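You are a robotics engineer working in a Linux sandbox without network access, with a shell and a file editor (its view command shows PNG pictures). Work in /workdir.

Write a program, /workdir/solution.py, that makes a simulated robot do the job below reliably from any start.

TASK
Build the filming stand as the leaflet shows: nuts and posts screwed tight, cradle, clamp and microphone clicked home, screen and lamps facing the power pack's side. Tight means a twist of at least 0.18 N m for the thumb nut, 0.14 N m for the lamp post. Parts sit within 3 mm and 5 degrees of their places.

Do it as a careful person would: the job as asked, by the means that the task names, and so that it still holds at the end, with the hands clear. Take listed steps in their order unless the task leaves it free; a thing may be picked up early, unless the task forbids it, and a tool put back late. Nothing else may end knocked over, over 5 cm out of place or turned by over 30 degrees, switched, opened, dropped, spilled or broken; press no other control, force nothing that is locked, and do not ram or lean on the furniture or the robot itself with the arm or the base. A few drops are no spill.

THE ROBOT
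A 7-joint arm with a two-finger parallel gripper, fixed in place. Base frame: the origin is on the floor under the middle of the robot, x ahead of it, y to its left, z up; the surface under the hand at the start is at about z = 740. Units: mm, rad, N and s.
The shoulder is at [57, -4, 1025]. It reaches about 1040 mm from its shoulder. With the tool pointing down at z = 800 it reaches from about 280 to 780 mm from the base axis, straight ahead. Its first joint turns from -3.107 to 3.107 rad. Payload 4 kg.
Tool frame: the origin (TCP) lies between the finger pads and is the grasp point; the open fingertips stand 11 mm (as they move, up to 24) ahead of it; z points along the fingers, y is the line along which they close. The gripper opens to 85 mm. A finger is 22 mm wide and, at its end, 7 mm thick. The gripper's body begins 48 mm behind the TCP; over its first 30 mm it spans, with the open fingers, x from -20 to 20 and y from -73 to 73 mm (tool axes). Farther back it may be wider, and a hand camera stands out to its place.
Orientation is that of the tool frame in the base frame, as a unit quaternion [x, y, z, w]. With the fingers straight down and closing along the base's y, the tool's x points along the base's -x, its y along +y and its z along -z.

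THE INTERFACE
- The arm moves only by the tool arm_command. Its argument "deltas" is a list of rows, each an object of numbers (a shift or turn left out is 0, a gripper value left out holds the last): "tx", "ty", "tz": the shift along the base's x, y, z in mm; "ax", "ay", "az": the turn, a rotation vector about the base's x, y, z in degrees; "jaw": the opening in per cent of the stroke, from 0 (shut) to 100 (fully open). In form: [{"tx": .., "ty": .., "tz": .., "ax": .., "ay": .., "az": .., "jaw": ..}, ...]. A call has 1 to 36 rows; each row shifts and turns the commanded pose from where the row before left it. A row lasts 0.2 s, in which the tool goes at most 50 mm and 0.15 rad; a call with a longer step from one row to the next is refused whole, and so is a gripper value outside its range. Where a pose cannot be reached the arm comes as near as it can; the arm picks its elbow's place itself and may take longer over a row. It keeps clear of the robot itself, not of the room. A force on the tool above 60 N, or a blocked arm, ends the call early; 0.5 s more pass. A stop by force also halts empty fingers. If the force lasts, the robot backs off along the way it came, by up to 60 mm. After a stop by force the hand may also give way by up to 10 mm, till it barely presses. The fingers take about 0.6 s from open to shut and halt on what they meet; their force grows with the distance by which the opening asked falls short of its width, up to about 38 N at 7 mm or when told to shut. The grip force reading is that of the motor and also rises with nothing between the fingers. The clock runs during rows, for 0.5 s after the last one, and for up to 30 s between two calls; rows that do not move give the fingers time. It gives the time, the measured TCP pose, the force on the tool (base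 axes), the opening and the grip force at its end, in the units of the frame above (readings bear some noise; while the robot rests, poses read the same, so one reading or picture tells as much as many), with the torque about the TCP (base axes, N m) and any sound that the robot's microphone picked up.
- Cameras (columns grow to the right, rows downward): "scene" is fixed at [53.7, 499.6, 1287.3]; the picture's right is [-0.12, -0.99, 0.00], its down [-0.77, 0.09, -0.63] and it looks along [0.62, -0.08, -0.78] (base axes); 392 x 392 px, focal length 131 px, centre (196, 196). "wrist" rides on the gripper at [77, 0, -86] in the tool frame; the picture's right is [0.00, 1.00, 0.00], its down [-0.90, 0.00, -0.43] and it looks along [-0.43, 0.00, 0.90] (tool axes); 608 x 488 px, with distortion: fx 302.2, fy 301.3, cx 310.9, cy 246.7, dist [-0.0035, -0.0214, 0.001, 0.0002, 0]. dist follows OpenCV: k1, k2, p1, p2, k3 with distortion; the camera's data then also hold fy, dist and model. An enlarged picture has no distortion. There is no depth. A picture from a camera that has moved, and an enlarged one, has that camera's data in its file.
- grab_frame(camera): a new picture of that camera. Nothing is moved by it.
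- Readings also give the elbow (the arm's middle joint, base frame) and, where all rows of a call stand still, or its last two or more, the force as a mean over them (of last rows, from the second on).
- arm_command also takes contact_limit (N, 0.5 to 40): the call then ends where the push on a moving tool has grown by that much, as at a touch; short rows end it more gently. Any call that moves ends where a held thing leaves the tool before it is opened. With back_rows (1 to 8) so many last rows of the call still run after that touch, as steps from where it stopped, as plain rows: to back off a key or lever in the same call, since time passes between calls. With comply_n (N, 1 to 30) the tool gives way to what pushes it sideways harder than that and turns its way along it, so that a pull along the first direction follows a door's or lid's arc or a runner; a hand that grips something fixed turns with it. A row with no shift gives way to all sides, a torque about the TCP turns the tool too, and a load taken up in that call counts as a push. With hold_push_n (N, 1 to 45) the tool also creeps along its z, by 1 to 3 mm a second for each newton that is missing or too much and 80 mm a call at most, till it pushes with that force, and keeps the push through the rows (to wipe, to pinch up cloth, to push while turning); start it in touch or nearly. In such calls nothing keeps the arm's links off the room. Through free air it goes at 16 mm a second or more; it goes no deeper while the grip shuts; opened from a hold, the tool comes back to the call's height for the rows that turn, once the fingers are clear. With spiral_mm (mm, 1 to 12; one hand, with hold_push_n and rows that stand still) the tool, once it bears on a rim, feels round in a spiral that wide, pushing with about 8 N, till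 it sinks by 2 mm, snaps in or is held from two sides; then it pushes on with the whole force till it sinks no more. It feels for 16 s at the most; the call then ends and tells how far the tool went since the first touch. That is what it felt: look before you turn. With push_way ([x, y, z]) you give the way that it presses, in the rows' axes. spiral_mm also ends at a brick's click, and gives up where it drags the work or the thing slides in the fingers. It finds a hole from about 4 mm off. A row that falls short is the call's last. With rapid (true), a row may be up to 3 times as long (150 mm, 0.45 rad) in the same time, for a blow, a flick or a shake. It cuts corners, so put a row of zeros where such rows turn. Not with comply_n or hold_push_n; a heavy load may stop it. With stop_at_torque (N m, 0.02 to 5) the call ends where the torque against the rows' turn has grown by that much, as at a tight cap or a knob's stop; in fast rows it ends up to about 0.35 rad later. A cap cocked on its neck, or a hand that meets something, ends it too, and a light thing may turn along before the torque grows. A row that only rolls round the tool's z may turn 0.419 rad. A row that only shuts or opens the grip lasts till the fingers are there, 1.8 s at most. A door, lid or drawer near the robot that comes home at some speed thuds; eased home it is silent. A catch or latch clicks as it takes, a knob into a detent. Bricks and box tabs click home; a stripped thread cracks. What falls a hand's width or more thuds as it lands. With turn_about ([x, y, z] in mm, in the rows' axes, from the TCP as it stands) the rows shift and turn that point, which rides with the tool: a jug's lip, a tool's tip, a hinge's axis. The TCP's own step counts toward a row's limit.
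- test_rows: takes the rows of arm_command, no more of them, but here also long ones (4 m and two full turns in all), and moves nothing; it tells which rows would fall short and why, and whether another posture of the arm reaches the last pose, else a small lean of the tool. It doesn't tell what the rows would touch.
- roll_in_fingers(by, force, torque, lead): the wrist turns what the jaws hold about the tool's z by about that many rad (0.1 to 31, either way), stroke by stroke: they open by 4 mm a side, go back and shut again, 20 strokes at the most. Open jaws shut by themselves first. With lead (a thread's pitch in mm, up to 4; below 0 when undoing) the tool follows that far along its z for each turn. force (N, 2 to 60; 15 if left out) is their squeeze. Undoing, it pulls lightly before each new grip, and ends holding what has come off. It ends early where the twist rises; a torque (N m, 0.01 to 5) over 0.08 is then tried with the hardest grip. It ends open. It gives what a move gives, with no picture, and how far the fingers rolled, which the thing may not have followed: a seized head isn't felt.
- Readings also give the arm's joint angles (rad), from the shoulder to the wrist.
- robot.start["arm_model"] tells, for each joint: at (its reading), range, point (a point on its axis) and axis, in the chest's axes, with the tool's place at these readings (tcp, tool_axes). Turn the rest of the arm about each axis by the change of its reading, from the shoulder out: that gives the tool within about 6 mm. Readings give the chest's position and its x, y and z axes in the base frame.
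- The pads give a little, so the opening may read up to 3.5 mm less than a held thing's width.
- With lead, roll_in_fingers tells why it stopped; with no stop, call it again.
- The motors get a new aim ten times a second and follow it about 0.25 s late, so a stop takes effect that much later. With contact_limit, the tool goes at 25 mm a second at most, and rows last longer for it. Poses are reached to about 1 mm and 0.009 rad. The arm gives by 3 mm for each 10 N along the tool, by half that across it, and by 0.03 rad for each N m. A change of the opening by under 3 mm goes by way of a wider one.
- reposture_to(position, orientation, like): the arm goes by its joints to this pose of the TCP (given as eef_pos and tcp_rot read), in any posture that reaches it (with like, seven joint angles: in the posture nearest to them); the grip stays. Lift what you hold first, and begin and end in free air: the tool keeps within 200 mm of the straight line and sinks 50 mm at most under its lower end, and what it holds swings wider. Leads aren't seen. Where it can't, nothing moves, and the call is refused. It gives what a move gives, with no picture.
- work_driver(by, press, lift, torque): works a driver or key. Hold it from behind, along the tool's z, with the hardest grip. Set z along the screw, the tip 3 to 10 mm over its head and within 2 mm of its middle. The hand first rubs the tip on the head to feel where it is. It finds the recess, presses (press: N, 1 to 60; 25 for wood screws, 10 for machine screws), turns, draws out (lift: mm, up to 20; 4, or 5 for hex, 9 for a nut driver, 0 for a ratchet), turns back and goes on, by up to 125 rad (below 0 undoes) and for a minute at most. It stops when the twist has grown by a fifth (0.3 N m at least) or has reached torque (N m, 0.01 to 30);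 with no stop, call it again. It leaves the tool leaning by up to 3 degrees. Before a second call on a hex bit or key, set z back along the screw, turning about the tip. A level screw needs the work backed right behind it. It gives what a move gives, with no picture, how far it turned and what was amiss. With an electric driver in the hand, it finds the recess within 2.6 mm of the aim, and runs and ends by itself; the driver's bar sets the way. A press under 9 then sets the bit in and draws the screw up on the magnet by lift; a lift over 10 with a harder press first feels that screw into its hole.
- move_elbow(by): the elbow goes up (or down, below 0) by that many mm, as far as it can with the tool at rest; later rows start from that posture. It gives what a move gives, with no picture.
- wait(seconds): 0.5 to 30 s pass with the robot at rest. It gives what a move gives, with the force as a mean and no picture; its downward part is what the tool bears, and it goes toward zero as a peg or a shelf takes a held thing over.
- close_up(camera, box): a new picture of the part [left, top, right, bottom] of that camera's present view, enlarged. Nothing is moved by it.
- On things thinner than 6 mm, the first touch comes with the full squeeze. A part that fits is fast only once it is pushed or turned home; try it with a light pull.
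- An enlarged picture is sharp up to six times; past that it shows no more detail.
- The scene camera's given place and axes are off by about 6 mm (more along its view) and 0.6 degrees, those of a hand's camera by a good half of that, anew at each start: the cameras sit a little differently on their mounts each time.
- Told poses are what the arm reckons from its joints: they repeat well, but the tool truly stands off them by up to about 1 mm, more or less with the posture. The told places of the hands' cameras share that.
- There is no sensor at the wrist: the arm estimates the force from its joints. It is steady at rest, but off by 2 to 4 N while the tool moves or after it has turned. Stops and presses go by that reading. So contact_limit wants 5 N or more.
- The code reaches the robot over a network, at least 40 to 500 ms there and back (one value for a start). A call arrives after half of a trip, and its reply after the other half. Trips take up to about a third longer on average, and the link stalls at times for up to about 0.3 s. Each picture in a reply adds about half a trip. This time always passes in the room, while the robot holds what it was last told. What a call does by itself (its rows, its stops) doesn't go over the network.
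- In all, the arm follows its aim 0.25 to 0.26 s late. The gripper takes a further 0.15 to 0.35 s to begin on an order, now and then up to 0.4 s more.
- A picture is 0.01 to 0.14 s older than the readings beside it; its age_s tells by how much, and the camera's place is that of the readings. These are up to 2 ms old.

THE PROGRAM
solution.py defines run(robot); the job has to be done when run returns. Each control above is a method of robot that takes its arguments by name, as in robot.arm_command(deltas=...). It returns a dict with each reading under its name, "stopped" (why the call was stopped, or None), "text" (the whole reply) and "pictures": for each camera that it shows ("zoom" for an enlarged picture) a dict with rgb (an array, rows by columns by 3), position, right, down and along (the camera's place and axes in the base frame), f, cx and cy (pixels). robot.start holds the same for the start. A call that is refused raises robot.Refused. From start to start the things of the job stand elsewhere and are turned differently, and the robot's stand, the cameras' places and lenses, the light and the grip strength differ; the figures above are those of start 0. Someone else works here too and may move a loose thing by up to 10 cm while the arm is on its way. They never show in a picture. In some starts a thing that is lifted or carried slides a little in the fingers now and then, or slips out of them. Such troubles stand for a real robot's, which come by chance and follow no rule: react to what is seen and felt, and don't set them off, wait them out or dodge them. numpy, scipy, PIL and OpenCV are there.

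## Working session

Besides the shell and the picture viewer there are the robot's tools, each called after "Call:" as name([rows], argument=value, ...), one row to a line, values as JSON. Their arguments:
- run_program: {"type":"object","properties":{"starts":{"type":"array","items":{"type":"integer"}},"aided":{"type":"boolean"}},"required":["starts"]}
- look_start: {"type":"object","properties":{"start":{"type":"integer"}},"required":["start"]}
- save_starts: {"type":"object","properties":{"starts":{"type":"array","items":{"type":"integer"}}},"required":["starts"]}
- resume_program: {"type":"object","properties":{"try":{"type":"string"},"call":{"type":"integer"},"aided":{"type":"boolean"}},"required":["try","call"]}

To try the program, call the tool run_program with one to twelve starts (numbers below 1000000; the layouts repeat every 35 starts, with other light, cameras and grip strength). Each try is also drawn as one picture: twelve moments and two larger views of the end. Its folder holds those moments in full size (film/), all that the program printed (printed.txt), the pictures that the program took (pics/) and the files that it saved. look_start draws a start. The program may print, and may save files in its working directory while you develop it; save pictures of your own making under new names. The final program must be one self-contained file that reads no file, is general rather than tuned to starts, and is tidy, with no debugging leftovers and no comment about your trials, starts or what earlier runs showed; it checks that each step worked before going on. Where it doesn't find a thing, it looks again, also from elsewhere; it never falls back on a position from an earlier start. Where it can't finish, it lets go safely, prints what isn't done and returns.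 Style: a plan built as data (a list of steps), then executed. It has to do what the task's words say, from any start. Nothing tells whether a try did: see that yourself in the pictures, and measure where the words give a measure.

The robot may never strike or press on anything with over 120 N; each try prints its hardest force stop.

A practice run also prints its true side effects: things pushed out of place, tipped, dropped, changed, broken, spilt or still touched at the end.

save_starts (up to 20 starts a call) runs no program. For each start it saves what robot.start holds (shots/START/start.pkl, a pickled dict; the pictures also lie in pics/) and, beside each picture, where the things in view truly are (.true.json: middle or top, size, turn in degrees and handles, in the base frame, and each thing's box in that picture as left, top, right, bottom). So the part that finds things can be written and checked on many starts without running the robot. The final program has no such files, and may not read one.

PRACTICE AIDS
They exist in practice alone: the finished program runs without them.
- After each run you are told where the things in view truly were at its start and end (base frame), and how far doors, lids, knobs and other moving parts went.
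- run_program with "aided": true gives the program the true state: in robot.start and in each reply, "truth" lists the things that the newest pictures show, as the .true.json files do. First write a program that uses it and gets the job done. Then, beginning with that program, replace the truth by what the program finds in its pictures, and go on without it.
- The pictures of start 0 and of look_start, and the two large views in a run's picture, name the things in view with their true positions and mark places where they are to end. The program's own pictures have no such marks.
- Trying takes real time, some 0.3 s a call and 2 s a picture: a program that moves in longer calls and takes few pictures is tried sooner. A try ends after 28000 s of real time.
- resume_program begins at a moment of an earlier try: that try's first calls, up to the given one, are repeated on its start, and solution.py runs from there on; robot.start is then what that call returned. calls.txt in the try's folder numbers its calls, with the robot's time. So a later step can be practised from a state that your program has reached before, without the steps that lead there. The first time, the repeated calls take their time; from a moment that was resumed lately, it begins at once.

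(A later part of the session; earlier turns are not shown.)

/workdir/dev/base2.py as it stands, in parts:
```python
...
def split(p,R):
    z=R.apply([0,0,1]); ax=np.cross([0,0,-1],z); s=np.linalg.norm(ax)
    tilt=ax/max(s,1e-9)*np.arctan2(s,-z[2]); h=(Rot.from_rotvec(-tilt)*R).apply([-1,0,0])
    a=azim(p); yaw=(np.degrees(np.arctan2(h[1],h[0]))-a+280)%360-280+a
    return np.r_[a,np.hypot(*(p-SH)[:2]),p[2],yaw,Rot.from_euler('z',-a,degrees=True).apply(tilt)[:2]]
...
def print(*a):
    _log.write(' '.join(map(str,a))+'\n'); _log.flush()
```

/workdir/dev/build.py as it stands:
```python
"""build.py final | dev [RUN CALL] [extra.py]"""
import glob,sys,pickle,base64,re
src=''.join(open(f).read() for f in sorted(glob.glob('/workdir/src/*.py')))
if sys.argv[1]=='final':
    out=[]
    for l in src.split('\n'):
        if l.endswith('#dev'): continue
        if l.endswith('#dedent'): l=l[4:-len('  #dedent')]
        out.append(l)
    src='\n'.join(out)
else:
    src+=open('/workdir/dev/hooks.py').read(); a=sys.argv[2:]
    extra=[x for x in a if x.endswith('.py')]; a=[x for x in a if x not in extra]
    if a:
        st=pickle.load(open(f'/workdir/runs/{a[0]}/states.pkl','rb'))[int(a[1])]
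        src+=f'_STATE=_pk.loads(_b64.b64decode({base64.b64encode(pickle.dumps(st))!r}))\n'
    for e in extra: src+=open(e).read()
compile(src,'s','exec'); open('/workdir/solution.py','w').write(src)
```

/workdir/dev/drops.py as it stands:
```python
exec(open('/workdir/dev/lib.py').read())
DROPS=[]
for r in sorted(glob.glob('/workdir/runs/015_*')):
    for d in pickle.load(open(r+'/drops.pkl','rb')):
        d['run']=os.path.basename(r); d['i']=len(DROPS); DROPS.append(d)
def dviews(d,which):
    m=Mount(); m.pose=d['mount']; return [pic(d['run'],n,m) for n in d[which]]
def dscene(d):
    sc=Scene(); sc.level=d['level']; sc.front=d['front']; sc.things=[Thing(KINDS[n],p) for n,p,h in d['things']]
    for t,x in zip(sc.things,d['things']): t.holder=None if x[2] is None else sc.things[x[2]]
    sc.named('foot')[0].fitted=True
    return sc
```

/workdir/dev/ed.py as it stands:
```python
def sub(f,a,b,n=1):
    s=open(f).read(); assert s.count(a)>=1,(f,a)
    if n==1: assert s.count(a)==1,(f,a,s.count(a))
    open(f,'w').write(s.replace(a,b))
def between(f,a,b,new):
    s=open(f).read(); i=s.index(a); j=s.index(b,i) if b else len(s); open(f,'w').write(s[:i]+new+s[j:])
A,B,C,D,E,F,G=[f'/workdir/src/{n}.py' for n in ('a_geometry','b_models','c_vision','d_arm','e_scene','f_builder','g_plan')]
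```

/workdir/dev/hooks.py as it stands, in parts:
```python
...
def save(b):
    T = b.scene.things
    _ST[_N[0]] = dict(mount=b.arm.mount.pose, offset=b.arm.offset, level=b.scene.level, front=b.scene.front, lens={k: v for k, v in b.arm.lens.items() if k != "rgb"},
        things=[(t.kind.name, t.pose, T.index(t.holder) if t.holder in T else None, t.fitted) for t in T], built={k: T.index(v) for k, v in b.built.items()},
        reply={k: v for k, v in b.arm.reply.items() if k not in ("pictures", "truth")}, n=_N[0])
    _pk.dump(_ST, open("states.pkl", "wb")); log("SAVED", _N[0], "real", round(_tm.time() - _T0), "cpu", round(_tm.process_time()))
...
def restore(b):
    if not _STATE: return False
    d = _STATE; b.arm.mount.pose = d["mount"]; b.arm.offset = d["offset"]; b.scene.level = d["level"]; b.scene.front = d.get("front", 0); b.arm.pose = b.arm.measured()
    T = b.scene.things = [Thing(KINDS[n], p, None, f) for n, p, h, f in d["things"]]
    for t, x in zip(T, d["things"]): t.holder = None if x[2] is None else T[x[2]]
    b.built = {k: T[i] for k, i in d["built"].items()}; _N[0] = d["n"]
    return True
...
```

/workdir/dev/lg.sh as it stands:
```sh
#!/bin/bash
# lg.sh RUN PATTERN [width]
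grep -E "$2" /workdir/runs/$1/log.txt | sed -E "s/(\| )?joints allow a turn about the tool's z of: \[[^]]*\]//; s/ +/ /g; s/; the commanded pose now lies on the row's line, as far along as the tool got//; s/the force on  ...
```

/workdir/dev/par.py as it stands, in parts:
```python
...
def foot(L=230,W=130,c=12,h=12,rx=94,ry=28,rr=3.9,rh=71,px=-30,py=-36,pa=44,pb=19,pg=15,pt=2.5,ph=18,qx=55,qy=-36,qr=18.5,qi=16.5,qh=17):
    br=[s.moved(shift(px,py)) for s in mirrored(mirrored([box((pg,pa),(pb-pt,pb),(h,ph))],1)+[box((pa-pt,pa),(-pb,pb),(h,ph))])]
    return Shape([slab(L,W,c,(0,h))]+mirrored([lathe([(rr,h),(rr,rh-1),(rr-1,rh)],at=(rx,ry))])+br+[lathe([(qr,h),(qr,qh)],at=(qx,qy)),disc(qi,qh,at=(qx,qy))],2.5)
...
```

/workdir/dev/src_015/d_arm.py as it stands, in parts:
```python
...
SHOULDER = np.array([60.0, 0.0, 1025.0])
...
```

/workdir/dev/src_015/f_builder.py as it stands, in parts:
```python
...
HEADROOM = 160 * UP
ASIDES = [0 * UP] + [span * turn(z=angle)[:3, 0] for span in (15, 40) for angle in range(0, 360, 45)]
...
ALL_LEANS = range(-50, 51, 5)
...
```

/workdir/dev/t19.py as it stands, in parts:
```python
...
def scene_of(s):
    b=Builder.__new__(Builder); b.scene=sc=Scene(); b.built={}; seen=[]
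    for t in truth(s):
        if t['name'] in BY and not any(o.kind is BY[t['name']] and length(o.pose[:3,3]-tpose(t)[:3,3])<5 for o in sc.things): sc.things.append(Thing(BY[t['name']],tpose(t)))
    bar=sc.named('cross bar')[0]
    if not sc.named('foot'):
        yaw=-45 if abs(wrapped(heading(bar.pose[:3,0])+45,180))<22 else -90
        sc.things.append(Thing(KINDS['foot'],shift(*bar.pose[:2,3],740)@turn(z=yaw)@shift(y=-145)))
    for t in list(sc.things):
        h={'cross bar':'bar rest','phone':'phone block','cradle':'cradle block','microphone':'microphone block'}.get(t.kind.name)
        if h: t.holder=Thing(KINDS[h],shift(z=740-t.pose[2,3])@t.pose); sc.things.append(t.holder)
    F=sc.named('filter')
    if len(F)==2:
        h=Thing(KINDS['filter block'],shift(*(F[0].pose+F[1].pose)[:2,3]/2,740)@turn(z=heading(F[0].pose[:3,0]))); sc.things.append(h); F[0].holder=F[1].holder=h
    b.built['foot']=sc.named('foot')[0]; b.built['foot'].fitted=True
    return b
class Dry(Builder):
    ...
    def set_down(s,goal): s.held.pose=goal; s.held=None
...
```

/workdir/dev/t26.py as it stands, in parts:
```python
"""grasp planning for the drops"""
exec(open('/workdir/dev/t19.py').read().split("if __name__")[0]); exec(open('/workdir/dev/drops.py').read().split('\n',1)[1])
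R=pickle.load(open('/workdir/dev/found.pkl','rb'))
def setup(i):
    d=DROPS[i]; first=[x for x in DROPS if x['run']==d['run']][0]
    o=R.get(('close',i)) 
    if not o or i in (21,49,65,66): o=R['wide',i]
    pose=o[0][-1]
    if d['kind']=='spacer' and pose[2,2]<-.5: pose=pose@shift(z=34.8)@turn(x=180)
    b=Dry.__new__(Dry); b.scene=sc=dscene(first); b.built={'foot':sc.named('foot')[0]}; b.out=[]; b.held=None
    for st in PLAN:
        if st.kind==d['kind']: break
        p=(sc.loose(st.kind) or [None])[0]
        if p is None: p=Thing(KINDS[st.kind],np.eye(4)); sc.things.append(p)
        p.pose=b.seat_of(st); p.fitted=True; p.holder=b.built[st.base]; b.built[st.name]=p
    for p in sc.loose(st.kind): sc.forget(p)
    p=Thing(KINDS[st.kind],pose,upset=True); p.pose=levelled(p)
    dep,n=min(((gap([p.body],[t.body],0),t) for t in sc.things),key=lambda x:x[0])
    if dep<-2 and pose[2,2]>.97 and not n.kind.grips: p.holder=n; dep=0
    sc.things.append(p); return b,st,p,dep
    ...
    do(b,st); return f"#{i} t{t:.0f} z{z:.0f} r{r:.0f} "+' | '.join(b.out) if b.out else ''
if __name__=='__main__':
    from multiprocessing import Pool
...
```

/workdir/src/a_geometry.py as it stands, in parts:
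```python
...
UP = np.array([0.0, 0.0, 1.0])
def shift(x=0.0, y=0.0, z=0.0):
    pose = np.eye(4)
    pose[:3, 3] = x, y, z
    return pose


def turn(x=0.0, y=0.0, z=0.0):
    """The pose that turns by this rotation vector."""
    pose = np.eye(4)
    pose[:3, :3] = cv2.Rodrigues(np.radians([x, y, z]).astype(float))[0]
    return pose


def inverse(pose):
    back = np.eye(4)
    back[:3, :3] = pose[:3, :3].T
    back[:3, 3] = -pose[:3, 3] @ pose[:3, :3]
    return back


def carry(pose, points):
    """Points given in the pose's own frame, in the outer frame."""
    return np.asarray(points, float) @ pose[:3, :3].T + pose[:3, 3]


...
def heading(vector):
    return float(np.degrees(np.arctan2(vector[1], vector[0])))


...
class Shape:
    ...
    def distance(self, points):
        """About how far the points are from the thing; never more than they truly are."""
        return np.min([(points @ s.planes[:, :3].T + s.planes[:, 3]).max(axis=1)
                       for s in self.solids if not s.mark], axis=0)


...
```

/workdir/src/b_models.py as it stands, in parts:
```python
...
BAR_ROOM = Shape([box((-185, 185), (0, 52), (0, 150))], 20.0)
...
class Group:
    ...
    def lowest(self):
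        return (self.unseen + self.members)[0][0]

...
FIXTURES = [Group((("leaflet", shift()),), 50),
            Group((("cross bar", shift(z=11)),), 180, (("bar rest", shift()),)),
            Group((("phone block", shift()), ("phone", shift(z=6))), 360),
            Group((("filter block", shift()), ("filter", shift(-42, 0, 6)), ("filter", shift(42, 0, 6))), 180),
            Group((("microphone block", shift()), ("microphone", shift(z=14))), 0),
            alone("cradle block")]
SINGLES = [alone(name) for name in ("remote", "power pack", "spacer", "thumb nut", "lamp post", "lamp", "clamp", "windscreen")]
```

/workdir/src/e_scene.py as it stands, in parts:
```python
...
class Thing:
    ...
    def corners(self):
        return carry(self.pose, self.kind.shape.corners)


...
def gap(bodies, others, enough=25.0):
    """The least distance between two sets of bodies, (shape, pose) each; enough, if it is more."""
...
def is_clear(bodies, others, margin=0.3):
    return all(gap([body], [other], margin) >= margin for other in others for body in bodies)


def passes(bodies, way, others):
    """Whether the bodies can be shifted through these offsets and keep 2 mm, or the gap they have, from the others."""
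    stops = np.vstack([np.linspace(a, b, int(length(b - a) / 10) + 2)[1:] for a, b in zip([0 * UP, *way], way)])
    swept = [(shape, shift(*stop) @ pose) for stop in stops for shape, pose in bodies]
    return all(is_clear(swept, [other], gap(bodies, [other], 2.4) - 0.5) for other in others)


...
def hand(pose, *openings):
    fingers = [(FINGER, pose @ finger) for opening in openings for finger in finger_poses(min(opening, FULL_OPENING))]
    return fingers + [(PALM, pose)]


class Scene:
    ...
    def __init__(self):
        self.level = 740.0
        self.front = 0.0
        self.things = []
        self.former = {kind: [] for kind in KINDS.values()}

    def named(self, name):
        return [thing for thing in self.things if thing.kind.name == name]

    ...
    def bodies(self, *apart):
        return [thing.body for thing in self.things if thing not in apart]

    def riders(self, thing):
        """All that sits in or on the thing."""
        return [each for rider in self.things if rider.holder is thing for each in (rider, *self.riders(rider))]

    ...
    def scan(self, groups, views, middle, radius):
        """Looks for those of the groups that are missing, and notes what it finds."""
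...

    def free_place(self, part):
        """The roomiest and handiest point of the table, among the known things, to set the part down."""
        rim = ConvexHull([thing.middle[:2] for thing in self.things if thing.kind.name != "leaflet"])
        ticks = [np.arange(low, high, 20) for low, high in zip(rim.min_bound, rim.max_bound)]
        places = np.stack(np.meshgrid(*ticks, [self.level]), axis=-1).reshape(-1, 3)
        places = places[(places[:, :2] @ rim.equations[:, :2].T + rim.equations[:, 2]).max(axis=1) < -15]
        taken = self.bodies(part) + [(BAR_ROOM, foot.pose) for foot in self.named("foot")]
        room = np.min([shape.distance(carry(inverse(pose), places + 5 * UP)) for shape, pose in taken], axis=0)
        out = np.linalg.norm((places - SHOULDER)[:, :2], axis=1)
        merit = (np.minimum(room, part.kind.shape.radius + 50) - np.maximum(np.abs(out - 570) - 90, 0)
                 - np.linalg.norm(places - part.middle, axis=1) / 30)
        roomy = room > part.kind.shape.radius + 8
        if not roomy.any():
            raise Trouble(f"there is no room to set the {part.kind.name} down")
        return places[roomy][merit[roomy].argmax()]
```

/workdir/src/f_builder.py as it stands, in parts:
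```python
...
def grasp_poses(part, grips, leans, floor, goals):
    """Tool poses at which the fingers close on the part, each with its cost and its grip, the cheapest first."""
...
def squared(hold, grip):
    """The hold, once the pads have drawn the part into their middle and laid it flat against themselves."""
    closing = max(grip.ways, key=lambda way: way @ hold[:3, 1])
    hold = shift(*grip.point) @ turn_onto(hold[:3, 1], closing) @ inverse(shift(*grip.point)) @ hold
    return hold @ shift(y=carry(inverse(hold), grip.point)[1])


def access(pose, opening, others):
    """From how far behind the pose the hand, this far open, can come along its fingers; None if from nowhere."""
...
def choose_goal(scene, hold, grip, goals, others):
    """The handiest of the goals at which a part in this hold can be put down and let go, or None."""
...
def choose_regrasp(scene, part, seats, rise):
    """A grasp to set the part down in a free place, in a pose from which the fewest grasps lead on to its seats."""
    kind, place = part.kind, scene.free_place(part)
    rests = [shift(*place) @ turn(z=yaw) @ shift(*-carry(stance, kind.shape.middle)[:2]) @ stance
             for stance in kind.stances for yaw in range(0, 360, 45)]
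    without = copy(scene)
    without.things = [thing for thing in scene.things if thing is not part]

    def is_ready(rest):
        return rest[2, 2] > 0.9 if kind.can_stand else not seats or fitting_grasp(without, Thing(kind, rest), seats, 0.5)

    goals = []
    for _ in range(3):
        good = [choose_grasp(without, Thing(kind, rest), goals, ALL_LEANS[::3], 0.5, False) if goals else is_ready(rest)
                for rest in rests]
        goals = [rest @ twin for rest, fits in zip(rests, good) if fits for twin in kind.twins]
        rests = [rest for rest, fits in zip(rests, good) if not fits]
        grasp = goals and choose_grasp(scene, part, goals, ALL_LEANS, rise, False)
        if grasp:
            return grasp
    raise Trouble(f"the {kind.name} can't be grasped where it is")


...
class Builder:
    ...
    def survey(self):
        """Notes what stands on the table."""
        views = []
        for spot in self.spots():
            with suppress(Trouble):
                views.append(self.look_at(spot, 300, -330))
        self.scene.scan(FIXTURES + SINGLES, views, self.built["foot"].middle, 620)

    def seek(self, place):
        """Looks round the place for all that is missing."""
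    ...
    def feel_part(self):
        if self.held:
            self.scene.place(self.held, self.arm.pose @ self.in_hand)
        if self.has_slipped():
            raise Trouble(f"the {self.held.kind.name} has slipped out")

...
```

View /workdir/pics/m.png

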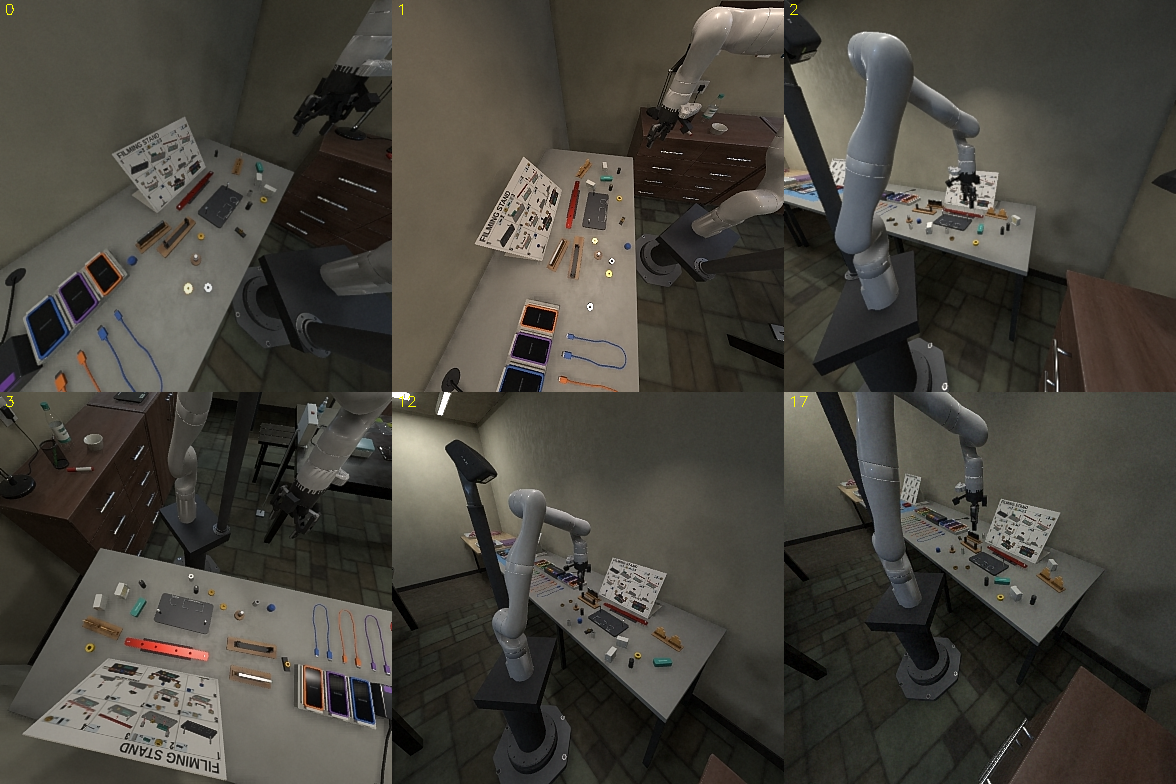

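```bash
cd /workdir && export OMP_NUM_THREADS=1 OPENBLAS_NUM_THREADS=1 && python3 - <<'EOF'
exec(open('dev/ed.py').read())
between(E,'    def free_place(self, part):',None,'''    def note_ground(self):
        """Notes the stretch of table that the known things stand on."""
        self.ground = ConvexHull(np.vstack([thing.corners[:, :2] for thing in self.things if thing.kind.name != "leaflet"]))

    def rests(self, part, poses):
        """Those of the poses in which the part finds room on the table, each shifted to its handiest place there."""
        ground, shape = self.ground, part.kind.shape
        places = np.stack(np.meshgrid(*map(np.arange, ground.min_bound, ground.max_bound, (8, 8)), [self.level]), axis=-1)[:, :, 0]
        taken = self.bodies(part, *self.riders(part)) + [(BAR_ROOM, foot.pose) for foot in self.named("foot")]
        room = np.min([other.distance(carry(inverse(at), places.reshape(-1, 3) + height * UP))
                       for other, at in taken for height in (5, 60)], axis=0).reshape(places.shape[:2])
        inland = -(places[..., :2] @ ground.equations[:, :2].T + ground.equations[:, 2]).max(axis=-1)
        room = np.minimum(room, 2 * inland - 20)
        out = np.linalg.norm((places - SHOULDER)[..., :2], axis=-1)
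        effort = np.maximum(np.abs(out - 560) - 90, 0) / 2 + np.linalg.norm(places - part.middle, axis=-1) / 30
        found, half = [], int(shape.radius / 8) + 1
        for pose in poses:
            pose = shift(*-carry(pose, shape.middle)[:2], -lowest([(shape, pose)])) @ pose
            outline = cv2.convexHull((carry(pose, shape.corners)[:, :2] / 8 + half).round().astype(np.int32))
            margin = cv2.erode(room, cv2.fillConvexPoly(np.zeros((2 * half + 1,) * 2, np.uint8), outline, 1))
            roomy = margin > 10
            if roomy.any():
                found.append(shift(*places[roomy][(np.minimum(margin, 55) - effort)[roomy].argmax()]) @ pose)
        return found
''')
sub(E,'''        self.things = []
''','''        self.ground = None
        self.things = []
''')
sub(F,'''    kind, place = part.kind, scene.free_place(part)
    rests = [shift(*place) @ turn(z=yaw) @ shift(*-carry(stance, kind.shape.middle)[:2]) @ stance
             for stance in kind.stances for yaw in range(0, 360, 45)]
''','''    kind = part.kind
    rests = scene.rests(part, [turn(z=scene.front + yaw) @ stance for stance in kind.stances for yaw in range(0, 360, 45)])
''')
sub(F,'''        if self.held:
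            sole = [*carry(origin, part.kind.shape.middle)[:2], lowest([(part.kind.shape, origin)])]
            self.set_down(shift(*self.scene.free_place(part) - sole) @ origin)
''','''        for rest in self.scene.rests(part, [origin] if self.held else []):
            self.set_down(rest)
''')
sub(F,'''        self.scene.scan(FIXTURES + SINGLES, views, self.built["foot"].middle, 620)
''','''        self.scene.scan(FIXTURES + SINGLES, views, self.built["foot"].middle, 620)
        self.scene.note_ground()
''')
sub('dev/t19.py',"b.built['foot'].fitted=True\n","b.built['foot'].fitted=True; sc.note_ground(); sc.front=heading(b.built['foot'].pose[:3,0])\n")
sub('dev/t26.py',"b.out=[]; b.held=None\n","b.out=[]; b.held=None; sc.note_ground()\n")
sub('dev/hooks.py',"front=b.scene.front,","front=b.scene.front, ground=b.scene.ground.points[b.scene.ground.vertices],")
sub('dev/hooks.py','''    b.built = {k''','''    b.scene.note_ground()
    if "ground" in d: b.scene.ground = ConvexHull(d["ground"])
    b.built = {k''')
EOF
cat > dev/t27.py <<'EOF'
"""why does a drop fail"""
exec(open('/workdir/dev/t26.py').read().split("if __name__=='__main__'")[0])
from collections import Counter
for i in map(int,sys.argv[1:]):
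    b,st,part,dep=setup(i); scene=b.scene; kind=part.kind
    rests = scene.rests(part, [turn(z=scene.front + yaw) @ stance for stance in kind.stances for yaw in range(0, 360, 45)])
    goals=np.array([r@t for r in rests for t in kind.twins]); own=[part.body]; others=scene.bodies(part); rise=.5
    ways = [[up * UP, up * UP + aside, HEADROOM + aside] for aside in ASIDES for up in {rise, max(rise, 8)}]
    ways = [way for way in ways if passes(own, way, others)]
    print(i,kind.name,'rests',len(rests),'ways',len(ways),'dep',dep,[(t.kind.name,round(gap(own,[t.body],40),1)) for t in scene.things if t is not part and gap(own,[t.body],40)<40])
    C=Counter()
    for cost,grip,pose in grasp_poses(part,kind.grips,ALL_LEANS,scene.level,goals):
        hold=inverse(part.pose)@pose; g=kind.grips.index(grip)
        if not is_clear(hand(pose, grip.width), others): C[g,'shut']+=1
        elif not is_clear(hand(pose, grip.width+7), others): C[g,'open']+=1
        elif not is_clear(hand(part.pose @ squared(hold, grip), grip.width + 5), own, 1.5): C[g,'own']+=1
        elif not access(pose,grip.width+7,others): C[g,'access']+=1
        elif choose_goal(scene, squared(hold, grip), grip, goals, others) is None: C[g,'goal']+=1
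        else: C[g,'OK']+=1
        if sum(v for k,v in C.items() if k[1]=='OK')>10: break
    print('  ',sorted(C.items()),flush=True)
EOF
(python3 dev/t27.py 2 35 52 > /tmp/a.txt &  python3 dev/t27.py 11 22 54 > /tmp/b.txt; wait); cat /tmp/a.txt /tmp/b.txt
```

```text
2 phone rests 48 ways 16 dep 0 [('lamp post', np.float64(33.0)), ('phone block', np.float64(0.3)), ('cradle block', np.float64(0.9)), ('cross bar', np.float64(26.3))]
   [((9, 'shut'), 66), ((10, 'shut'), 53), ((11, 'shut'), 77)]
35 phone rests 48 ways 16 dep 0 [('phone block', np.float64(0.6)), ('cradle block', np.float64(0.2))]
   [((9, 'shut'), 123), ((10, 'open'), 1), ((10, 'shut'), 133), ((11, 'shut'), 115)]
52 phone rests 48 ways 11 dep -2.005356812706776 [('foot', np.float64(20.0)), ('cross bar', np.float64(19.3)), ('lamp post', np.float64(25.7)), ('cradle block', np.float64(-2.0)), ('phone block', np.float64(1.1)), ('spacer', np.float64(37.7))]
   [((9, 'OK'), 1), ((9, 'shut'), 81), ((10, 'OK'), 10), ((10, 'access'), 4), ((10, 'open'), 12), ((10, 'shut'), 38), ((11, 'shut'), 107)]
11 thumb nut rests 24 ways 14 dep 0 [('foot', np.float64(0.1)), ('spacer', np.float64(13.7)), ('cradle block', np.float64(22.8)), ('cross bar', np.float64(33.7))]
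   [((0, 'shut'), 4047)]
22 clamp rests 32 ways 18 dep -0.5465842305305486 [('cross bar', np.float64(31.2)), ('phone block', np.float64(18.5)), ('cradle block', np.float64(-0.5))]
   [((1, 'access'), 2), ((1, 'shut'), 513), ((2, 'shut'), 701)]
54 lamp rests 48 ways 13 dep 0 [('foot', np.float64(6.5)), ('bar rest', np.float64(34.4)), ('cross bar', np.float64(12.7)), ('lamp post', np.float64(20.7)), ('spacer', np.float64(18.5)), ('thumb nut', np.float64(25.7))]
   [((0, 'OK'), 9), ((0, 'shut'), 260), ((2, 'OK'), 2), ((2, 'shut'), 28), ((3, 'shut'), 32)]
```

```bash
cd /workdir && export OMP_NUM_THREADS=1 OPENBLAS_NUM_THREADS=1 && (python3 dev/t19.py $(seq 0 2 34) > /tmp/a.txt &  python3 dev/t19.py $(seq 1 2 34) > /tmp/b.txt; wait); sort -n /tmp/a.txt /tmp/b.txt
```

```text
0 10s lamp post:regrasp(up1) lean15 | windscreen:lean5
1 9s lamp:regrasp(up1)  | filter:lean10 g1 | filter:lean15 g1 | phone:lean20
2 8s lamp:lean10 | filter:lean4 cant4 | filter:lean10 g1 | phone:lean15
3 10s remote:lean10 | cradle:lean5 | phone:lean40 cant3 | clamp:lean25
4 10s filter:lean15 | filter:lean30 | phone:lean6 cant4
5 10s power pack:lean25 | lamp:regrasp(up1)  | lamp:lean0 g1 | filter:lean10
6 9s 
7 9s 
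8 8s lamp post:regrasp(up1) lean15 | filter:lean10 | phone:lean5
9 11s spacer:lean5 | lamp post:regrasp(up1) lean5 | lamp:lean20 g1 | filter:lean10 g1 | filter:lean15 g1 | phone:lean5 | windscreen:lean10
10 10s remote:lean15 | lamp:lean0 g1 | filter:lean10 | clamp:lean10
11 9s clamp:lean5 | windscreen:lean10
12 9s filter:lean5 | filter:lean20
13 7s spacer:lean25 | phone:lean10
14 5s power pack:lean20 | lamp:lean15 | phone:lean25
15 8s lamp:lean20 g1 | filter:lean5 | phone:lean15
16 5s phone:lean25
17 7s spacer:lean5 | lamp:lean10
18 8s spacer:lean5 | lamp:lean5
19 7s 
20 8s power pack:lean10 | lamp:regrasp(up1)  | phone:lean4 cant4
21 6s power pack:lean5 | cradle:lean5 | phone:lean25
22 9s thumb nut:regrasp(up1) lean15 | phone:lean10
23 10s thumb nut:regrasp(up1)  | lamp:lean5 | filter:lean5 | phone:lean10
24 10s filter:lean15
25 8s remote:lean5 | filter:lean25 g1 | filter:lean20 g1 | phone:lean26 cant7
26 8s spacer:lean5 | lamp:lean20 g1
27 9s lamp post:regrasp(up1) lean5 | lamp:lean0 g1
28 11s filter:lean5 | filter:lean15 | phone:lean25
29 8s lamp post:regrasp(up1) 
30 9s lamp post:regrasp(up1) lean10 | lamp:lean10 g1 | phone:lean10
31 7s filter:lean11 cant4 | filter:lean15 g1 | phone:lean30 cant3
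32 11s remote:lean30 | lamp post:regrasp(up1) lean15 | lamp:lean0 g1 | filter:lean10 | filter:lean25
33 8s 
34 9s lamp post:regrasp(up1) lean5 | lamp:lean5 | phone:lean40
```

```bash
cd /workdir && python3 dev/build.py dev
```

```text
(no output)
```

Call:
run_program(starts=[71,73,75,79,90,95,99,101], aided=true)

```text
start 71: the program ran to its end; ended at 292 s after 126 calls; force stops 0; side effects: none; picture: runs/016_start71/film.png
truly, at the start (base frame, mm): cross bar middle [600.0, 481.0, 759.0], turned -42.0 degrees; spacer tube middle [221.0, 509.0, 757.0], turned 3.0 degrees; video lamp middle [642.0, 320.0, 764.0], turned 22.0 degrees; warm filter middle [772.0, 308.0, 775.0], turned -66.0 degrees; spacer tube middle [147.0, 688.0, 757.0], turned 80.0 degrees; video lamp middle [706.0, 147.0, 764.0], turned -34.0 degrees; warm filter middle [807.0, 232.0, 775.0], turned -66.0 degrees; filming phone middle [399.0, 695.0, 774.0], turned -59.0 degrees; foam windscreen middle [226.0, 396.0, 755.0], turned 123.0 degrees; power pack middle [626.0, 199.0, 752.0], turned -127.0 degrees; shutter remote middle [459.0, 236.0, 747.0], turned -148.0 degrees; thumb nut middle [343.0, 514.0, 747.0], turned -87.0 degrees; lamp post middle [623.0, 91.0, 768.0], turned -117.0 degrees; thumb nut middle [189.0, 550.0, 747.0], turned 49.0 degrees; lamp post middle [547.0, 232.0, 768.0], turned -136.0 degrees; phone cradle middle [323.0, 646.0, 778.0], turned 138.0 degrees
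truly, at the end (base frame, mm): cross bar middle [600.0, 481.0, 759.0], turned -42.0 degrees; spacer tube middle [221.0, 509.0, 757.0], turned 3.0 degrees; video lamp middle [642.0, 320.0, 764.0], turned 22.0 degrees; warm filter middle [772.0, 308.0, 775.0], turned -66.0 degrees; spacer tube middle [435.0, 484.0, 771.0], turned 51.0 degrees; video lamp middle [706.0, 147.0, 764.0], turned -34.0 degrees; warm filter middle [807.0, 232.0, 775.0], turned -66.0 degrees; filming phone middle [399.0, 695.0, 774.0], turned -59.0 degrees; foam windscreen middle [226.0, 396.0, 755.0], turned 123.0 degrees; power pack middle [435.0, 393.0, 766.0], turned -45.0 degrees; shutter remote middle [495.0, 333.0, 761.0], turned -133.0 degrees; thumb nut middle [343.0, 514.0, 747.0], turned -87.0 degrees; lamp post middle [623.0, 91.0, 768.0], turned -117.0 degrees; thumb nut middle [189.0, 550.0, 747.0], turned 49.0 degrees; lamp post middle [547.0, 232.0, 768.0], turned -136.0 degrees; phone cradle middle [323.0, 646.0, 778.0], turned 138.0 degrees
Not done: right spacer, cross bar, left thumb nut, right thumb nut, left lamp post, right lamp post, cradle, left lamp, right lamp, left filter, right filter, phone, clamp, microphone, windscreen (no spacer is to be seen)

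start 73: the program ran to its end; ended at 302 s after 126 calls; force stops 0; side effects: none; picture: runs/016_start73/film.png
truly, at the start (base frame, mm): cross bar middle [471.0, 557.0, 759.0], turned -41.0 degrees; spacer tube middle [57.0, 593.0, 757.0], turned 133.0 degrees; video lamp middle [524.0, 250.0, 764.0], turned -132.0 degrees; warm filter middle [630.0, 381.0, 775.0], turned -51.0 degrees; spacer tube middle [234.0, 346.0, 757.0], turned 122.0 degrees; video lamp middle [624.0, 249.0, 764.0], turned 59.0 degrees; warm filter middle [683.0, 316.0, 775.0], turned -51.0 degrees; filming phone middle [252.0, 803.0, 774.0], turned -43.0 degrees; foam windscreen middle [13.0, 643.0, 755.0], turned -38.0 degrees; power pack middle [495.0, 349.0, 752.0], turned -146.0 degrees; shutter remote middle [720.0, 401.0, 747.0], turned -131.0 degrees; thumb nut middle [185.0, 532.0, 747.0], turned -47.0 degrees; lamp post middle [247.0, 409.0, 768.0], turned 104.0 degrees; thumb nut middle [192.0, 451.0, 747.0], turned 74.0 degrees; lamp post middle [436.0, 264.0, 768.0], turned 63.0 degrees; phone cradle middle [185.0, 725.0, 771.0], turned -42.0 degrees
truly, at the end (base frame, mm): cross bar middle [471.0, 557.0, 759.0], turned -41.0 degrees; video lamp middle [524.0, 250.0, 764.0], turned -132.0 degrees; warm filter middle [630.0, 381.0, 775.0], turned -51.0 degrees; video lamp middle [624.0, 249.0, 764.0], turned 59.0 degrees; warm filter middle [683.0, 316.0, 775.0], turned -51.0 degrees; filming phone middle [252.0, 803.0, 774.0], turned -43.0 degrees; foam windscreen middle [13.0, 643.0, 755.0], turned -38.0 degrees; power pack middle [294.0, 464.0, 766.0], turned -45.0 degrees; shutter remote middle [354.0, 404.0, 761.0], turned -104.0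 degrees; thumb nut middle [185.0, 532.0, 747.0], turned -47.0 degrees; lamp post middle [247.0, 409.0, 768.0], turned 104.0 degrees; lamp post middle [436.0, 264.0, 768.0], turned 63.0 degrees; phone cradle middle [185.0, 725.0, 771.0], turned -42.0 degrees; top clamp middle [111.0, 840.0, 751.0], turned -120.0 degrees; microphone middle [148.0, 597.0, 769.0], turned -24.0 degrees; cradle block middle [185.0, 725.0, 746.0], turned -42.0 degrees
Not done: right spacer, cross bar, left thumb nut, right thumb nut, left lamp post, right lamp post, cradle, left lamp, right lamp, left filter, right filter, phone, clamp, microphone, windscreen (no spacer is to be seen)

start 75: the program ran to its end; ended at 332 s after 126 calls; force stops 0; side effects: none; picture: runs/016_start75/film.png
truly, at the start (base frame, mm): cross bar middle [468.0, 454.0, 759.0], turned -45.0 degrees; spacer tube middle [347.0, 222.0, 757.0], turned 119.0 degrees; video lamp middle [517.0, 266.0, 764.0], turned -122.0 degrees; warm filter middle [691.0, 310.0, 775.0], turned -41.0 degrees; spacer tube middle [149.0, 432.0, 757.0], turned 152.0 degrees; video lamp middle [578.0, 42.0, 764.0], turned 103.0 degrees; warm filter middle [754.0, 255.0, 775.0], turned -41.0 degrees; filming phone middle [254.0, 683.0, 774.0], turned -33.0 degrees; foam windscreen middle [43.0, 497.0, 755.0], turned 144.0 degrees; power pack middle [830.0, 349.0, 752.0], turned 22.0 degrees; shutter remote middle [583.0, 219.0, 747.0], turned 56.0 degrees; thumb nut middle [394.0, 186.0, 747.0], turned -119.0 degrees; lamp post middle [647.0, 257.0, 768.0], turned 164.0 degrees; thumb nut middle [182.0, 466.0, 747.0], turned 43.0 degrees; lamp post middle [530.0, 164.0, 768.0], turned -124.0 degrees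; phone cradle middle [242.0, 581.0, 771.0], turned -45.0 degrees
truly, at the end (base frame, mm): cross bar middle [468.0, 454.0, 759.0], turned -45.0 degrees; spacer tube middle [347.0, 222.0, 757.0], turned 119.0 degrees; video lamp middle [517.0, 266.0, 764.0], turned -122.0 degrees; spacer tube middle [329.0, 448.0, 771.0], turned 144.0 degrees; video lamp middle [578.0, 42.0, 764.0], turned 103.0 degrees; filming phone middle [254.0, 683.0, 774.0], turned -33.0 degrees; foam windscreen middle [43.0, 497.0, 755.0], turned 144.0 degrees; power pack middle [330.0, 358.0, 766.0], turned 135.0 degrees; shutter remote middle [389.0, 298.0, 761.0], turned 100.0 degrees; thumb nut middle [182.0, 466.0, 747.0], turned 43.0 degrees; lamp post middle [530.0, 164.0, 768.0], turned -124.0 degrees; phone cradle middle [242.0, 581.0, 771.0], turned -45.0 degrees; top clamp middle [243.0, 318.0, 751.0], turned -136.0 degrees; microphone middle [136.0, 512.0, 769.0], turned -58.0 degrees; phone block middle [254.0, 683.0, 750.0], turned -33.0 degrees; cradle block middle [242.0, 581.0, 746.0], turned -45.0 degrees
Not done: right spacer, cross bar, left thumb nut, right thumb nut, left lamp post, right lamp post, cradle, left lamp, right lamp, left filter, right filter, phone, clamp, microphone, windscreen (no spacer is to be seen)

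start 79: the program ran to its end; ended at 293 s after 126 calls; force stops 0; side effects: none; picture: runs/016_start79/film.png
truly, at the start (base frame, mm): cross bar middle [550.0, 431.0, 759.0], turned -43.0 degrees; spacer tube middle [467.0, 618.0, 757.0], turned -49.0 degrees; video lamp middle [698.0, 205.0, 764.0], turned -175.0 degrees; warm filter middle [760.0, 318.0, 775.0], turned -58.0 degrees; spacer tube middle [172.0, 672.0, 757.0], turned 85.0 degrees; video lamp middle [841.0, 150.0, 764.0], turned 149.0 degrees; warm filter middle [804.0, 246.0, 775.0], turned -58.0 degrees; filming phone middle [336.0, 671.0, 774.0], turned -50.0 degrees; foam windscreen middle [296.0, 483.0, 755.0], turned -176.0 degrees; power pack middle [371.0, 231.0, 752.0], turned 44.0 degrees; shutter remote middle [556.0, 124.0, 747.0], turned -126.0 degrees; thumb nut middle [107.0, 495.0, 747.0], turned 102.0 degrees; lamp post middle [628.0, 38.0, 768.0], turned 177.0 degrees; thumb nut middle [160.0, 532.0, 747.0], turned -52.0 degrees; lamp post middle [766.0, 167.0, 768.0], turned 37.0 degrees; phone cradle middle [312.0, 581.0, 771.0], turned -45.0 degrees
truly, at the end (base frame, mm): cross bar middle [550.0, 431.0, 759.0], turned -43.0 degrees; spacer tube middle [467.0, 618.0, 757.0], turned -49.0 degrees; video lamp middle [698.0, 205.0, 764.0], turned -175.0 degrees; warm filter middle [760.0, 318.0, 775.0], turned -58.0 degrees; video lamp middle [841.0, 150.0, 764.0], turned 149.0 degrees; warm filter middle [804.0, 246.0, 775.0], turned -58.0 degrees; filming phone middle [336.0, 671.0, 774.0], turned -50.0 degrees; foam windscreen middle [296.0, 483.0, 755.0], turned -176.0 degrees; power pack middle [400.0, 358.0, 766.0], turned 135.0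 degrees; thumb nut middle [107.0, 495.0, 747.0], turned 102.0 degrees; lamp post middle [628.0, 38.0, 768.0], turned 177.0 degrees; thumb nut middle [160.0, 532.0, 747.0], turned -52.0 degrees; lamp post middle [766.0, 167.0, 768.0], turned 37.0 degrees; phone cradle middle [312.0, 581.0, 771.0], turned -45.0 degrees; top clamp middle [135.0, 417.0, 751.0], turned 112.0 degrees; microphone middle [236.0, 452.0, 769.0], turned -68.0 degrees
Not done: right spacer, cross bar, left thumb nut, right thumb nut, left lamp post, right lamp post, cradle, left lamp, right lamp, left filter, right filter, phone, clamp, microphone, windscreen (no spacer is to be seen)

start 90: the program ran to its end; ended at 311 s after 127 calls; force stops 0; side effects: none; picture: runs/016_start90/film.png
truly, at the start (base frame, mm): cross bar middle [657.0, -18.0, 759.0], turned -89.0 degrees; spacer tube middle [583.0, 432.0, 757.0], turned -88.0 degrees; video lamp middle [357.0, -95.0, 764.0], turned -123.0 degrees; warm filter middle [664.0, -270.0, 775.0], turned -91.0 degrees; spacer tube middle [445.0, 192.0, 757.0], turned 166.0 degrees; video lamp middle [535.0, -202.0, 764.0], turned 111.0 degrees; warm filter middle [664.0, -354.0, 775.0], turned -91.0 degrees; filming phone middle [759.0, 243.0, 774.0], turned -65.0 degrees; foam windscreen middle [386.0, 145.0, 755.0], turned -55.0 degrees; power pack middle [450.0, -265.0, 752.0], turned 2.0 degrees; shutter remote middle [533.0, -355.0, 747.0], turned -25.0 degrees; thumb nut middle [543.0, 375.0, 747.0], turned 22.0 degrees; lamp post middle [600.0, -183.0, 768.0], turned 75.0 degrees; thumb nut middle [470.0, 412.0, 747.0], turned -10.0 degrees; lamp post middle [429.0, -207.0, 768.0], turned -82.0 degrees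; phone cradle middle [563.0, 228.0, 771.0], turned -90.0 degrees
truly, at the end (base frame, mm): cross bar middle [657.0, -18.0, 759.0], turned -89.0 degrees; spacer tube middle [583.0, 432.0, 757.0], turned -88.0 degrees; video lamp middle [357.0, -95.0, 764.0], turned -123.0 degrees; video lamp middle [535.0, -202.0, 764.0], turned 111.0 degrees; filming phone middle [759.0, 243.0, 774.0], turned -65.0 degrees; foam windscreen middle [386.0, 145.0, 755.0], turned -55.0 degrees; power pack middle [486.0, 20.0, 766.0], turned 90.0 degrees; thumb nut middle [543.0, 375.0, 747.0], turned 22.0 degrees; thumb nut middle [470.0, 412.0, 747.0], turned -10.0 degrees; lamp post middle [429.0, -207.0, 768.0], turned -82.0 degrees; phone cradle middle [563.0, 228.0, 771.0], turned -90.0 degrees; top clamp middle [343.0, 378.0, 751.0], turned -123.0 degrees; microphone middle [490.0, 262.0, 769.0], turned -80.0 degrees; loan phone middle [676.0, 495.0, 773.0], turned -90.0 degrees; cradle block middle [563.0, 228.0, 746.0], turned -90.0 degrees; phone block middle [759.0, 243.0, 750.0], turned -65.0 degrees
Not done: right spacer, cross bar, left thumb nut, right thumb nut, left lamp post, right lamp post, cradle, left lamp, right lamp, left filter, right filter, phone, clamp, microphone, windscreen (no spacer is to be seen)

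start 95: the program ran to its end; ended at 311 s after 126 calls; force stops 0; side effects: none; picture: runs/016_start95/film.png
truly, at the start (base frame, mm): cross bar middle [514.0, 557.0, 759.0], turned -50.0 degrees; spacer tube middle [233.0, 567.0, 757.0], turned -16.0 degrees; video lamp middle [477.0, 285.0, 764.0], turned -172.0 degrees; warm filter middle [735.0, 503.0, 775.0], turned -70.0 degrees; spacer tube middle [322.0, 294.0, 757.0], turned -102.0 degrees; video lamp middle [512.0, 190.0, 764.0], turned 143.0 degrees; warm filter middle [764.0, 424.0, 775.0], turned -70.0 degrees; filming phone middle [338.0, 766.0, 774.0], turned -45.0 degrees; foam windscreen middle [147.0, 488.0, 755.0], turned 132.0 degrees; power pack middle [572.0, 116.0, 752.0], turned -139.0 degrees; shutter remote middle [708.0, 333.0, 747.0], turned -178.0 degrees; thumb nut middle [75.0, 661.0, 747.0], turned -136.0 degrees; lamp post middle [586.0, 207.0, 768.0], turned 24.0 degrees; thumb nut middle [261.0, 472.0, 747.0], turned 25.0 degrees; lamp post middle [342.0, 345.0, 768.0], turned 84.0 degrees; phone cradle middle [281.0, 673.0, 771.0], turned -48.0 degrees
truly, at the end (base frame, mm): cross bar middle [514.0, 557.0, 759.0], turned -50.0 degrees; video lamp middle [477.0, 285.0, 764.0], turned -172.0 degrees; warm filter middle [735.0, 503.0, 775.0], turned -70.0 degrees; video lamp middle [512.0, 190.0, 764.0], turned 143.0 degrees; warm filter middle [764.0, 424.0, 775.0], turned -70.0 degrees; filming phone middle [338.0, 766.0, 774.0], turned -45.0 degrees; foam windscreen middle [147.0, 488.0, 755.0], turned 132.0 degrees; power pack middle [365.0, 464.0, 766.0], turned -45.0 degrees; shutter remote middle [425.0, 404.0, 761.0], turned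 -148.0 degrees; thumb nut middle [75.0, 661.0, 747.0], turned -136.0 degrees; lamp post middle [586.0, 207.0, 768.0], turned 24.0 degrees; lamp post middle [342.0, 345.0, 768.0], turned 84.0 degrees; phone cradle middle [281.0, 673.0, 771.0], turned -48.0 degrees; top clamp middle [374.0, 378.0, 751.0], turned -54.0 degrees; microphone middle [152.0, 643.0, 769.0], turned -39.0 degrees; cradle block middle [281.0, 673.0, 746.0], turned -48.0 degrees
Not done: right spacer, cross bar, left thumb nut, right thumb nut, left lamp post, right lamp post, cradle, left lamp, right lamp, left filter, right filter, phone, clamp, microphone, windscreen (no spacer is to be seen)

start 99: the program ran to its end; ended at 295 s after 126 calls; force stops 0; side effects: none; picture: runs/016_start99/film.png
truly, at the start (base frame, mm): cross bar middle [611.0, -135.0, 759.0], turned -79.0 degrees; spacer tube middle [390.0, 43.0, 757.0], turned -147.0 degrees; video lamp middle [483.0, -525.0, 764.0], turned 83.0 degrees; warm filter middle [616.0, -393.0, 775.0], turned -103.0 degrees; spacer tube middle [305.0, 63.0, 757.0], turned -83.0 degrees; video lamp middle [481.0, -399.0, 764.0], turned -63.0 degrees; warm filter middle [597.0, -475.0, 775.0], turned -103.0 degrees; filming phone middle [691.0, 124.0, 774.0], turned -94.0 degrees; foam windscreen middle [472.0, 295.0, 755.0], turned -130.0 degrees; power pack middle [421.0, -304.0, 752.0], turned -99.0 degrees; shutter remote middle [350.0, -211.0, 747.0], turned -143.0 degrees; thumb nut middle [407.0, 278.0, 747.0], turned 36.0 degrees; lamp post middle [519.0, -277.0, 768.0], turned 76.0 degrees; thumb nut middle [446.0, 99.0, 747.0], turned -147.0 degrees; lamp post middle [307.0, -150.0, 768.0], turned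 143.0 degrees; phone cradle middle [557.0, 164.0, 771.0], turned -90.0 degrees
truly, at the end (base frame, mm): cross bar middle [611.0, -135.0, 759.0], turned -79.0 degrees; video lamp middle [483.0, -525.0, 764.0], turned 83.0 degrees; warm filter middle [616.0, -393.0, 775.0], turned -103.0 degrees; spacer tube middle [305.0, 63.0, 757.0], turned -83.0 degrees; video lamp middle [481.0, -399.0, 764.0], turned -63.0 degrees; warm filter middle [597.0, -475.0, 775.0], turned -103.0 degrees; filming phone middle [691.0, 124.0, 774.0], turned -94.0 degrees; foam windscreen middle [472.0, 295.0, 755.0], turned -130.0 degrees; power pack middle [436.0, -80.0, 766.0], turned -90.0 degrees; shutter remote middle [436.0, -165.0, 761.0], turned -117.0 degrees; thumb nut middle [407.0, 278.0, 747.0], turned 36.0 degrees; lamp post middle [519.0, -277.0, 768.0], turned 76.0 degrees; thumb nut middle [446.0, 99.0, 747.0], turned -147.0 degrees; lamp post middle [307.0, -150.0, 768.0], turned 143.0 degrees; phone cradle middle [557.0, 164.0, 771.0], turned -90.0 degrees; top clamp middle [306.0, 123.0, 751.0], turned -104.0 degrees
Not done: right spacer, cross bar, left thumb nut, right thumb nut, left lamp post, right lamp post, cradle, left lamp, right lamp, left filter, right filter, phone, clamp, microphone, windscreen (no spacer is to be seen)

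start 101: the program ran to its end; ended at 324 s after 128 calls; force stops 0; side effects: none; picture: runs/016_start101/film.png
truly, at the start (base frame, mm): cross bar middle [781.0, 16.0, 759.0], turned -91.0 degrees; spacer tube middle [553.0, 421.0, 757.0], turned -92.0 degrees; video lamp middle [576.0, -278.0, 764.0], turned 88.0 degrees; warm filter middle [777.0, -230.0, 775.0], turned -91.0 degrees; spacer tube middle [878.0, 316.0, 757.0], turned -5.0 degrees; video lamp middle [533.0, -141.0, 764.0], turned -142.0 degrees; warm filter middle [776.0, -314.0, 775.0], turned -91.0 degrees; filming phone middle [786.0, 324.0, 774.0], turned -90.0 degrees; foam windscreen middle [469.0, 191.0, 755.0], turned 63.0 degrees; power pack middle [441.0, -96.0, 752.0], turned 28.0 degrees; shutter remote middle [639.0, -205.0, 747.0], turned 32.0 degrees; thumb nut middle [533.0, 234.0, 747.0], turned 94.0 degrees; lamp post middle [480.0, 102.0, 768.0], turned -150.0 degrees; thumb nut middle [530.0, 482.0, 747.0], turned 35.0 degrees; lamp post middle [601.0, -137.0, 768.0], turned 89.0 degrees; phone cradle middle [689.0, 319.0, 771.0], turned -107.0 degrees
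truly, at the end (base frame, mm): cross bar middle [781.0, 16.0, 759.0], turned -91.0 degrees; video lamp middle [576.0, -278.0, 764.0], turned 88.0 degrees; warm filter middle [777.0, -230.0, 775.0], turned -91.0 degrees; spacer tube middle [878.0, 316.0, 757.0], turned -5.0 degrees; video lamp middle [533.0, -141.0, 764.0], turned -142.0 degrees; warm filter middle [776.0, -314.0, 775.0], turned -91.0 degrees; filming phone middle [786.0, 324.0, 774.0], turned -90.0 degrees; foam windscreen middle [469.0, 191.0, 755.0], turned 63.0 degrees; power pack middle [586.0, 70.0, 766.0], turned 90.0 degrees; shutter remote middle [586.0, -15.0, 761.0], turned 62.0 degrees; thumb nut middle [533.0, 234.0, 747.0], turned 94.0 degrees; lamp post middle [480.0, 102.0, 768.0], turned -150.0 degrees; thumb nut middle [530.0, 482.0, 747.0], turned 35.0 degrees; lamp post middle [601.0, -137.0, 768.0], turned 89.0 degrees; phone cradle middle [689.0, 319.0, 771.0], turned -107.0 degrees; top clamp middle [454.0, 275.0, 751.0], turned -111.0 degrees
Not done: right spacer, cross bar, left thumb nut, right thumb nut, left lamp post, right lamp post, cradle, left lamp, right lamp, left filter, right filter, phone, clamp, microphone, windscreen (no spacer is to be seen)
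```

```bash
cd /workdir; bash dev/lg.sh 016_start71 "found|seek|STEP|TROUBLE|mount|GONE" 200
```

```text
[2 2] found foot 0.73 [479. 395.8 740. -44.6 0. ]
[10 16] mount [ 3.11 1.99 -1.16 -0.14 -0.23 0.39] foot [481.5 396.6 739.4 -45. 0. ] 0.72 [0.72, 0.72, 0.72, 0.41, 0.29]
[26 43] found power pack 0.83 [ 626.1 198.7 739.4 -126.6 0. ]
[26 43] found lamp post 0.80 [546.8 231.5 739.4 -59.8 0. ]
[26 43] found lamp post 0.79 [623.1 90.2 739.4 -37.7 0. ]
[26 43] found remote 0.77 [458.9 235.3 739.4 -45. 0. ]
[26 43] found phone block 0.75 [398.8 694.6 739.4 -58.7 0. ]
[26 43] found spacer 0.75 [146.8 687.5 739.4 -47.2 0. ]
[26 43] found cross bar 0.71 [600.1 480. 739.4 -42.5 0. ]
[26 43] found thumb nut 0.71 [188.9 550.1 739.4 -64.3 0. ]
[26 43] found microphone block 0.70 [279.7 540.9 739.4 -45.4 0. ]
[26 43] found leaflet 0.70 [571.8 633. 739.4 -42.8 0. ]
[26 43] found filter block 0.69 [790. 269.3 739.4 -65.6 0. ]
[26 43] found thumb nut 0.68 [343. 513.8 739.4 -57.4 0. ]
[26 43] found cradle block 0.67 [343.7 624.6 739.4 -43.1 0. ]
[26 43] found lamp 0.62 [640.5 323.2 739.4 22.8 0. ]
[26 43] found lamp 0.62 [707.9 149.2 739.4 -33.3 0. ]
[26 43] found clamp 0.61 [341.9 322.6 739.4 -69.8 0. ]
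[26 43] found windscreen 0.55 [225.7 395.6 739.4 -44.1 0. ]
[26 43] STEP remote
[43 102] STEP power pack
[60 130] STEP left spacer
[77 160] STEP right spacer
[83 175] seek [148.66 573.23 759.41] [] []
[89 191] seek [318.36 403.51 759.41] [] []
[95 206] seek [488.05 233.8 759.41] [] []
[101 223] seek [657.74 64.08 759.41] [] []
[107 239] seek [841.6 247.91 759.41] [] []
[113 256] seek [671.91 417.63 759.41] [] []
[119 273] seek [502.22 587.35 759.41] [] []
[125 290] seek [332.53 757.07 759.41] [] []
[125 290] TROUBLE no spacer is to be seen
```

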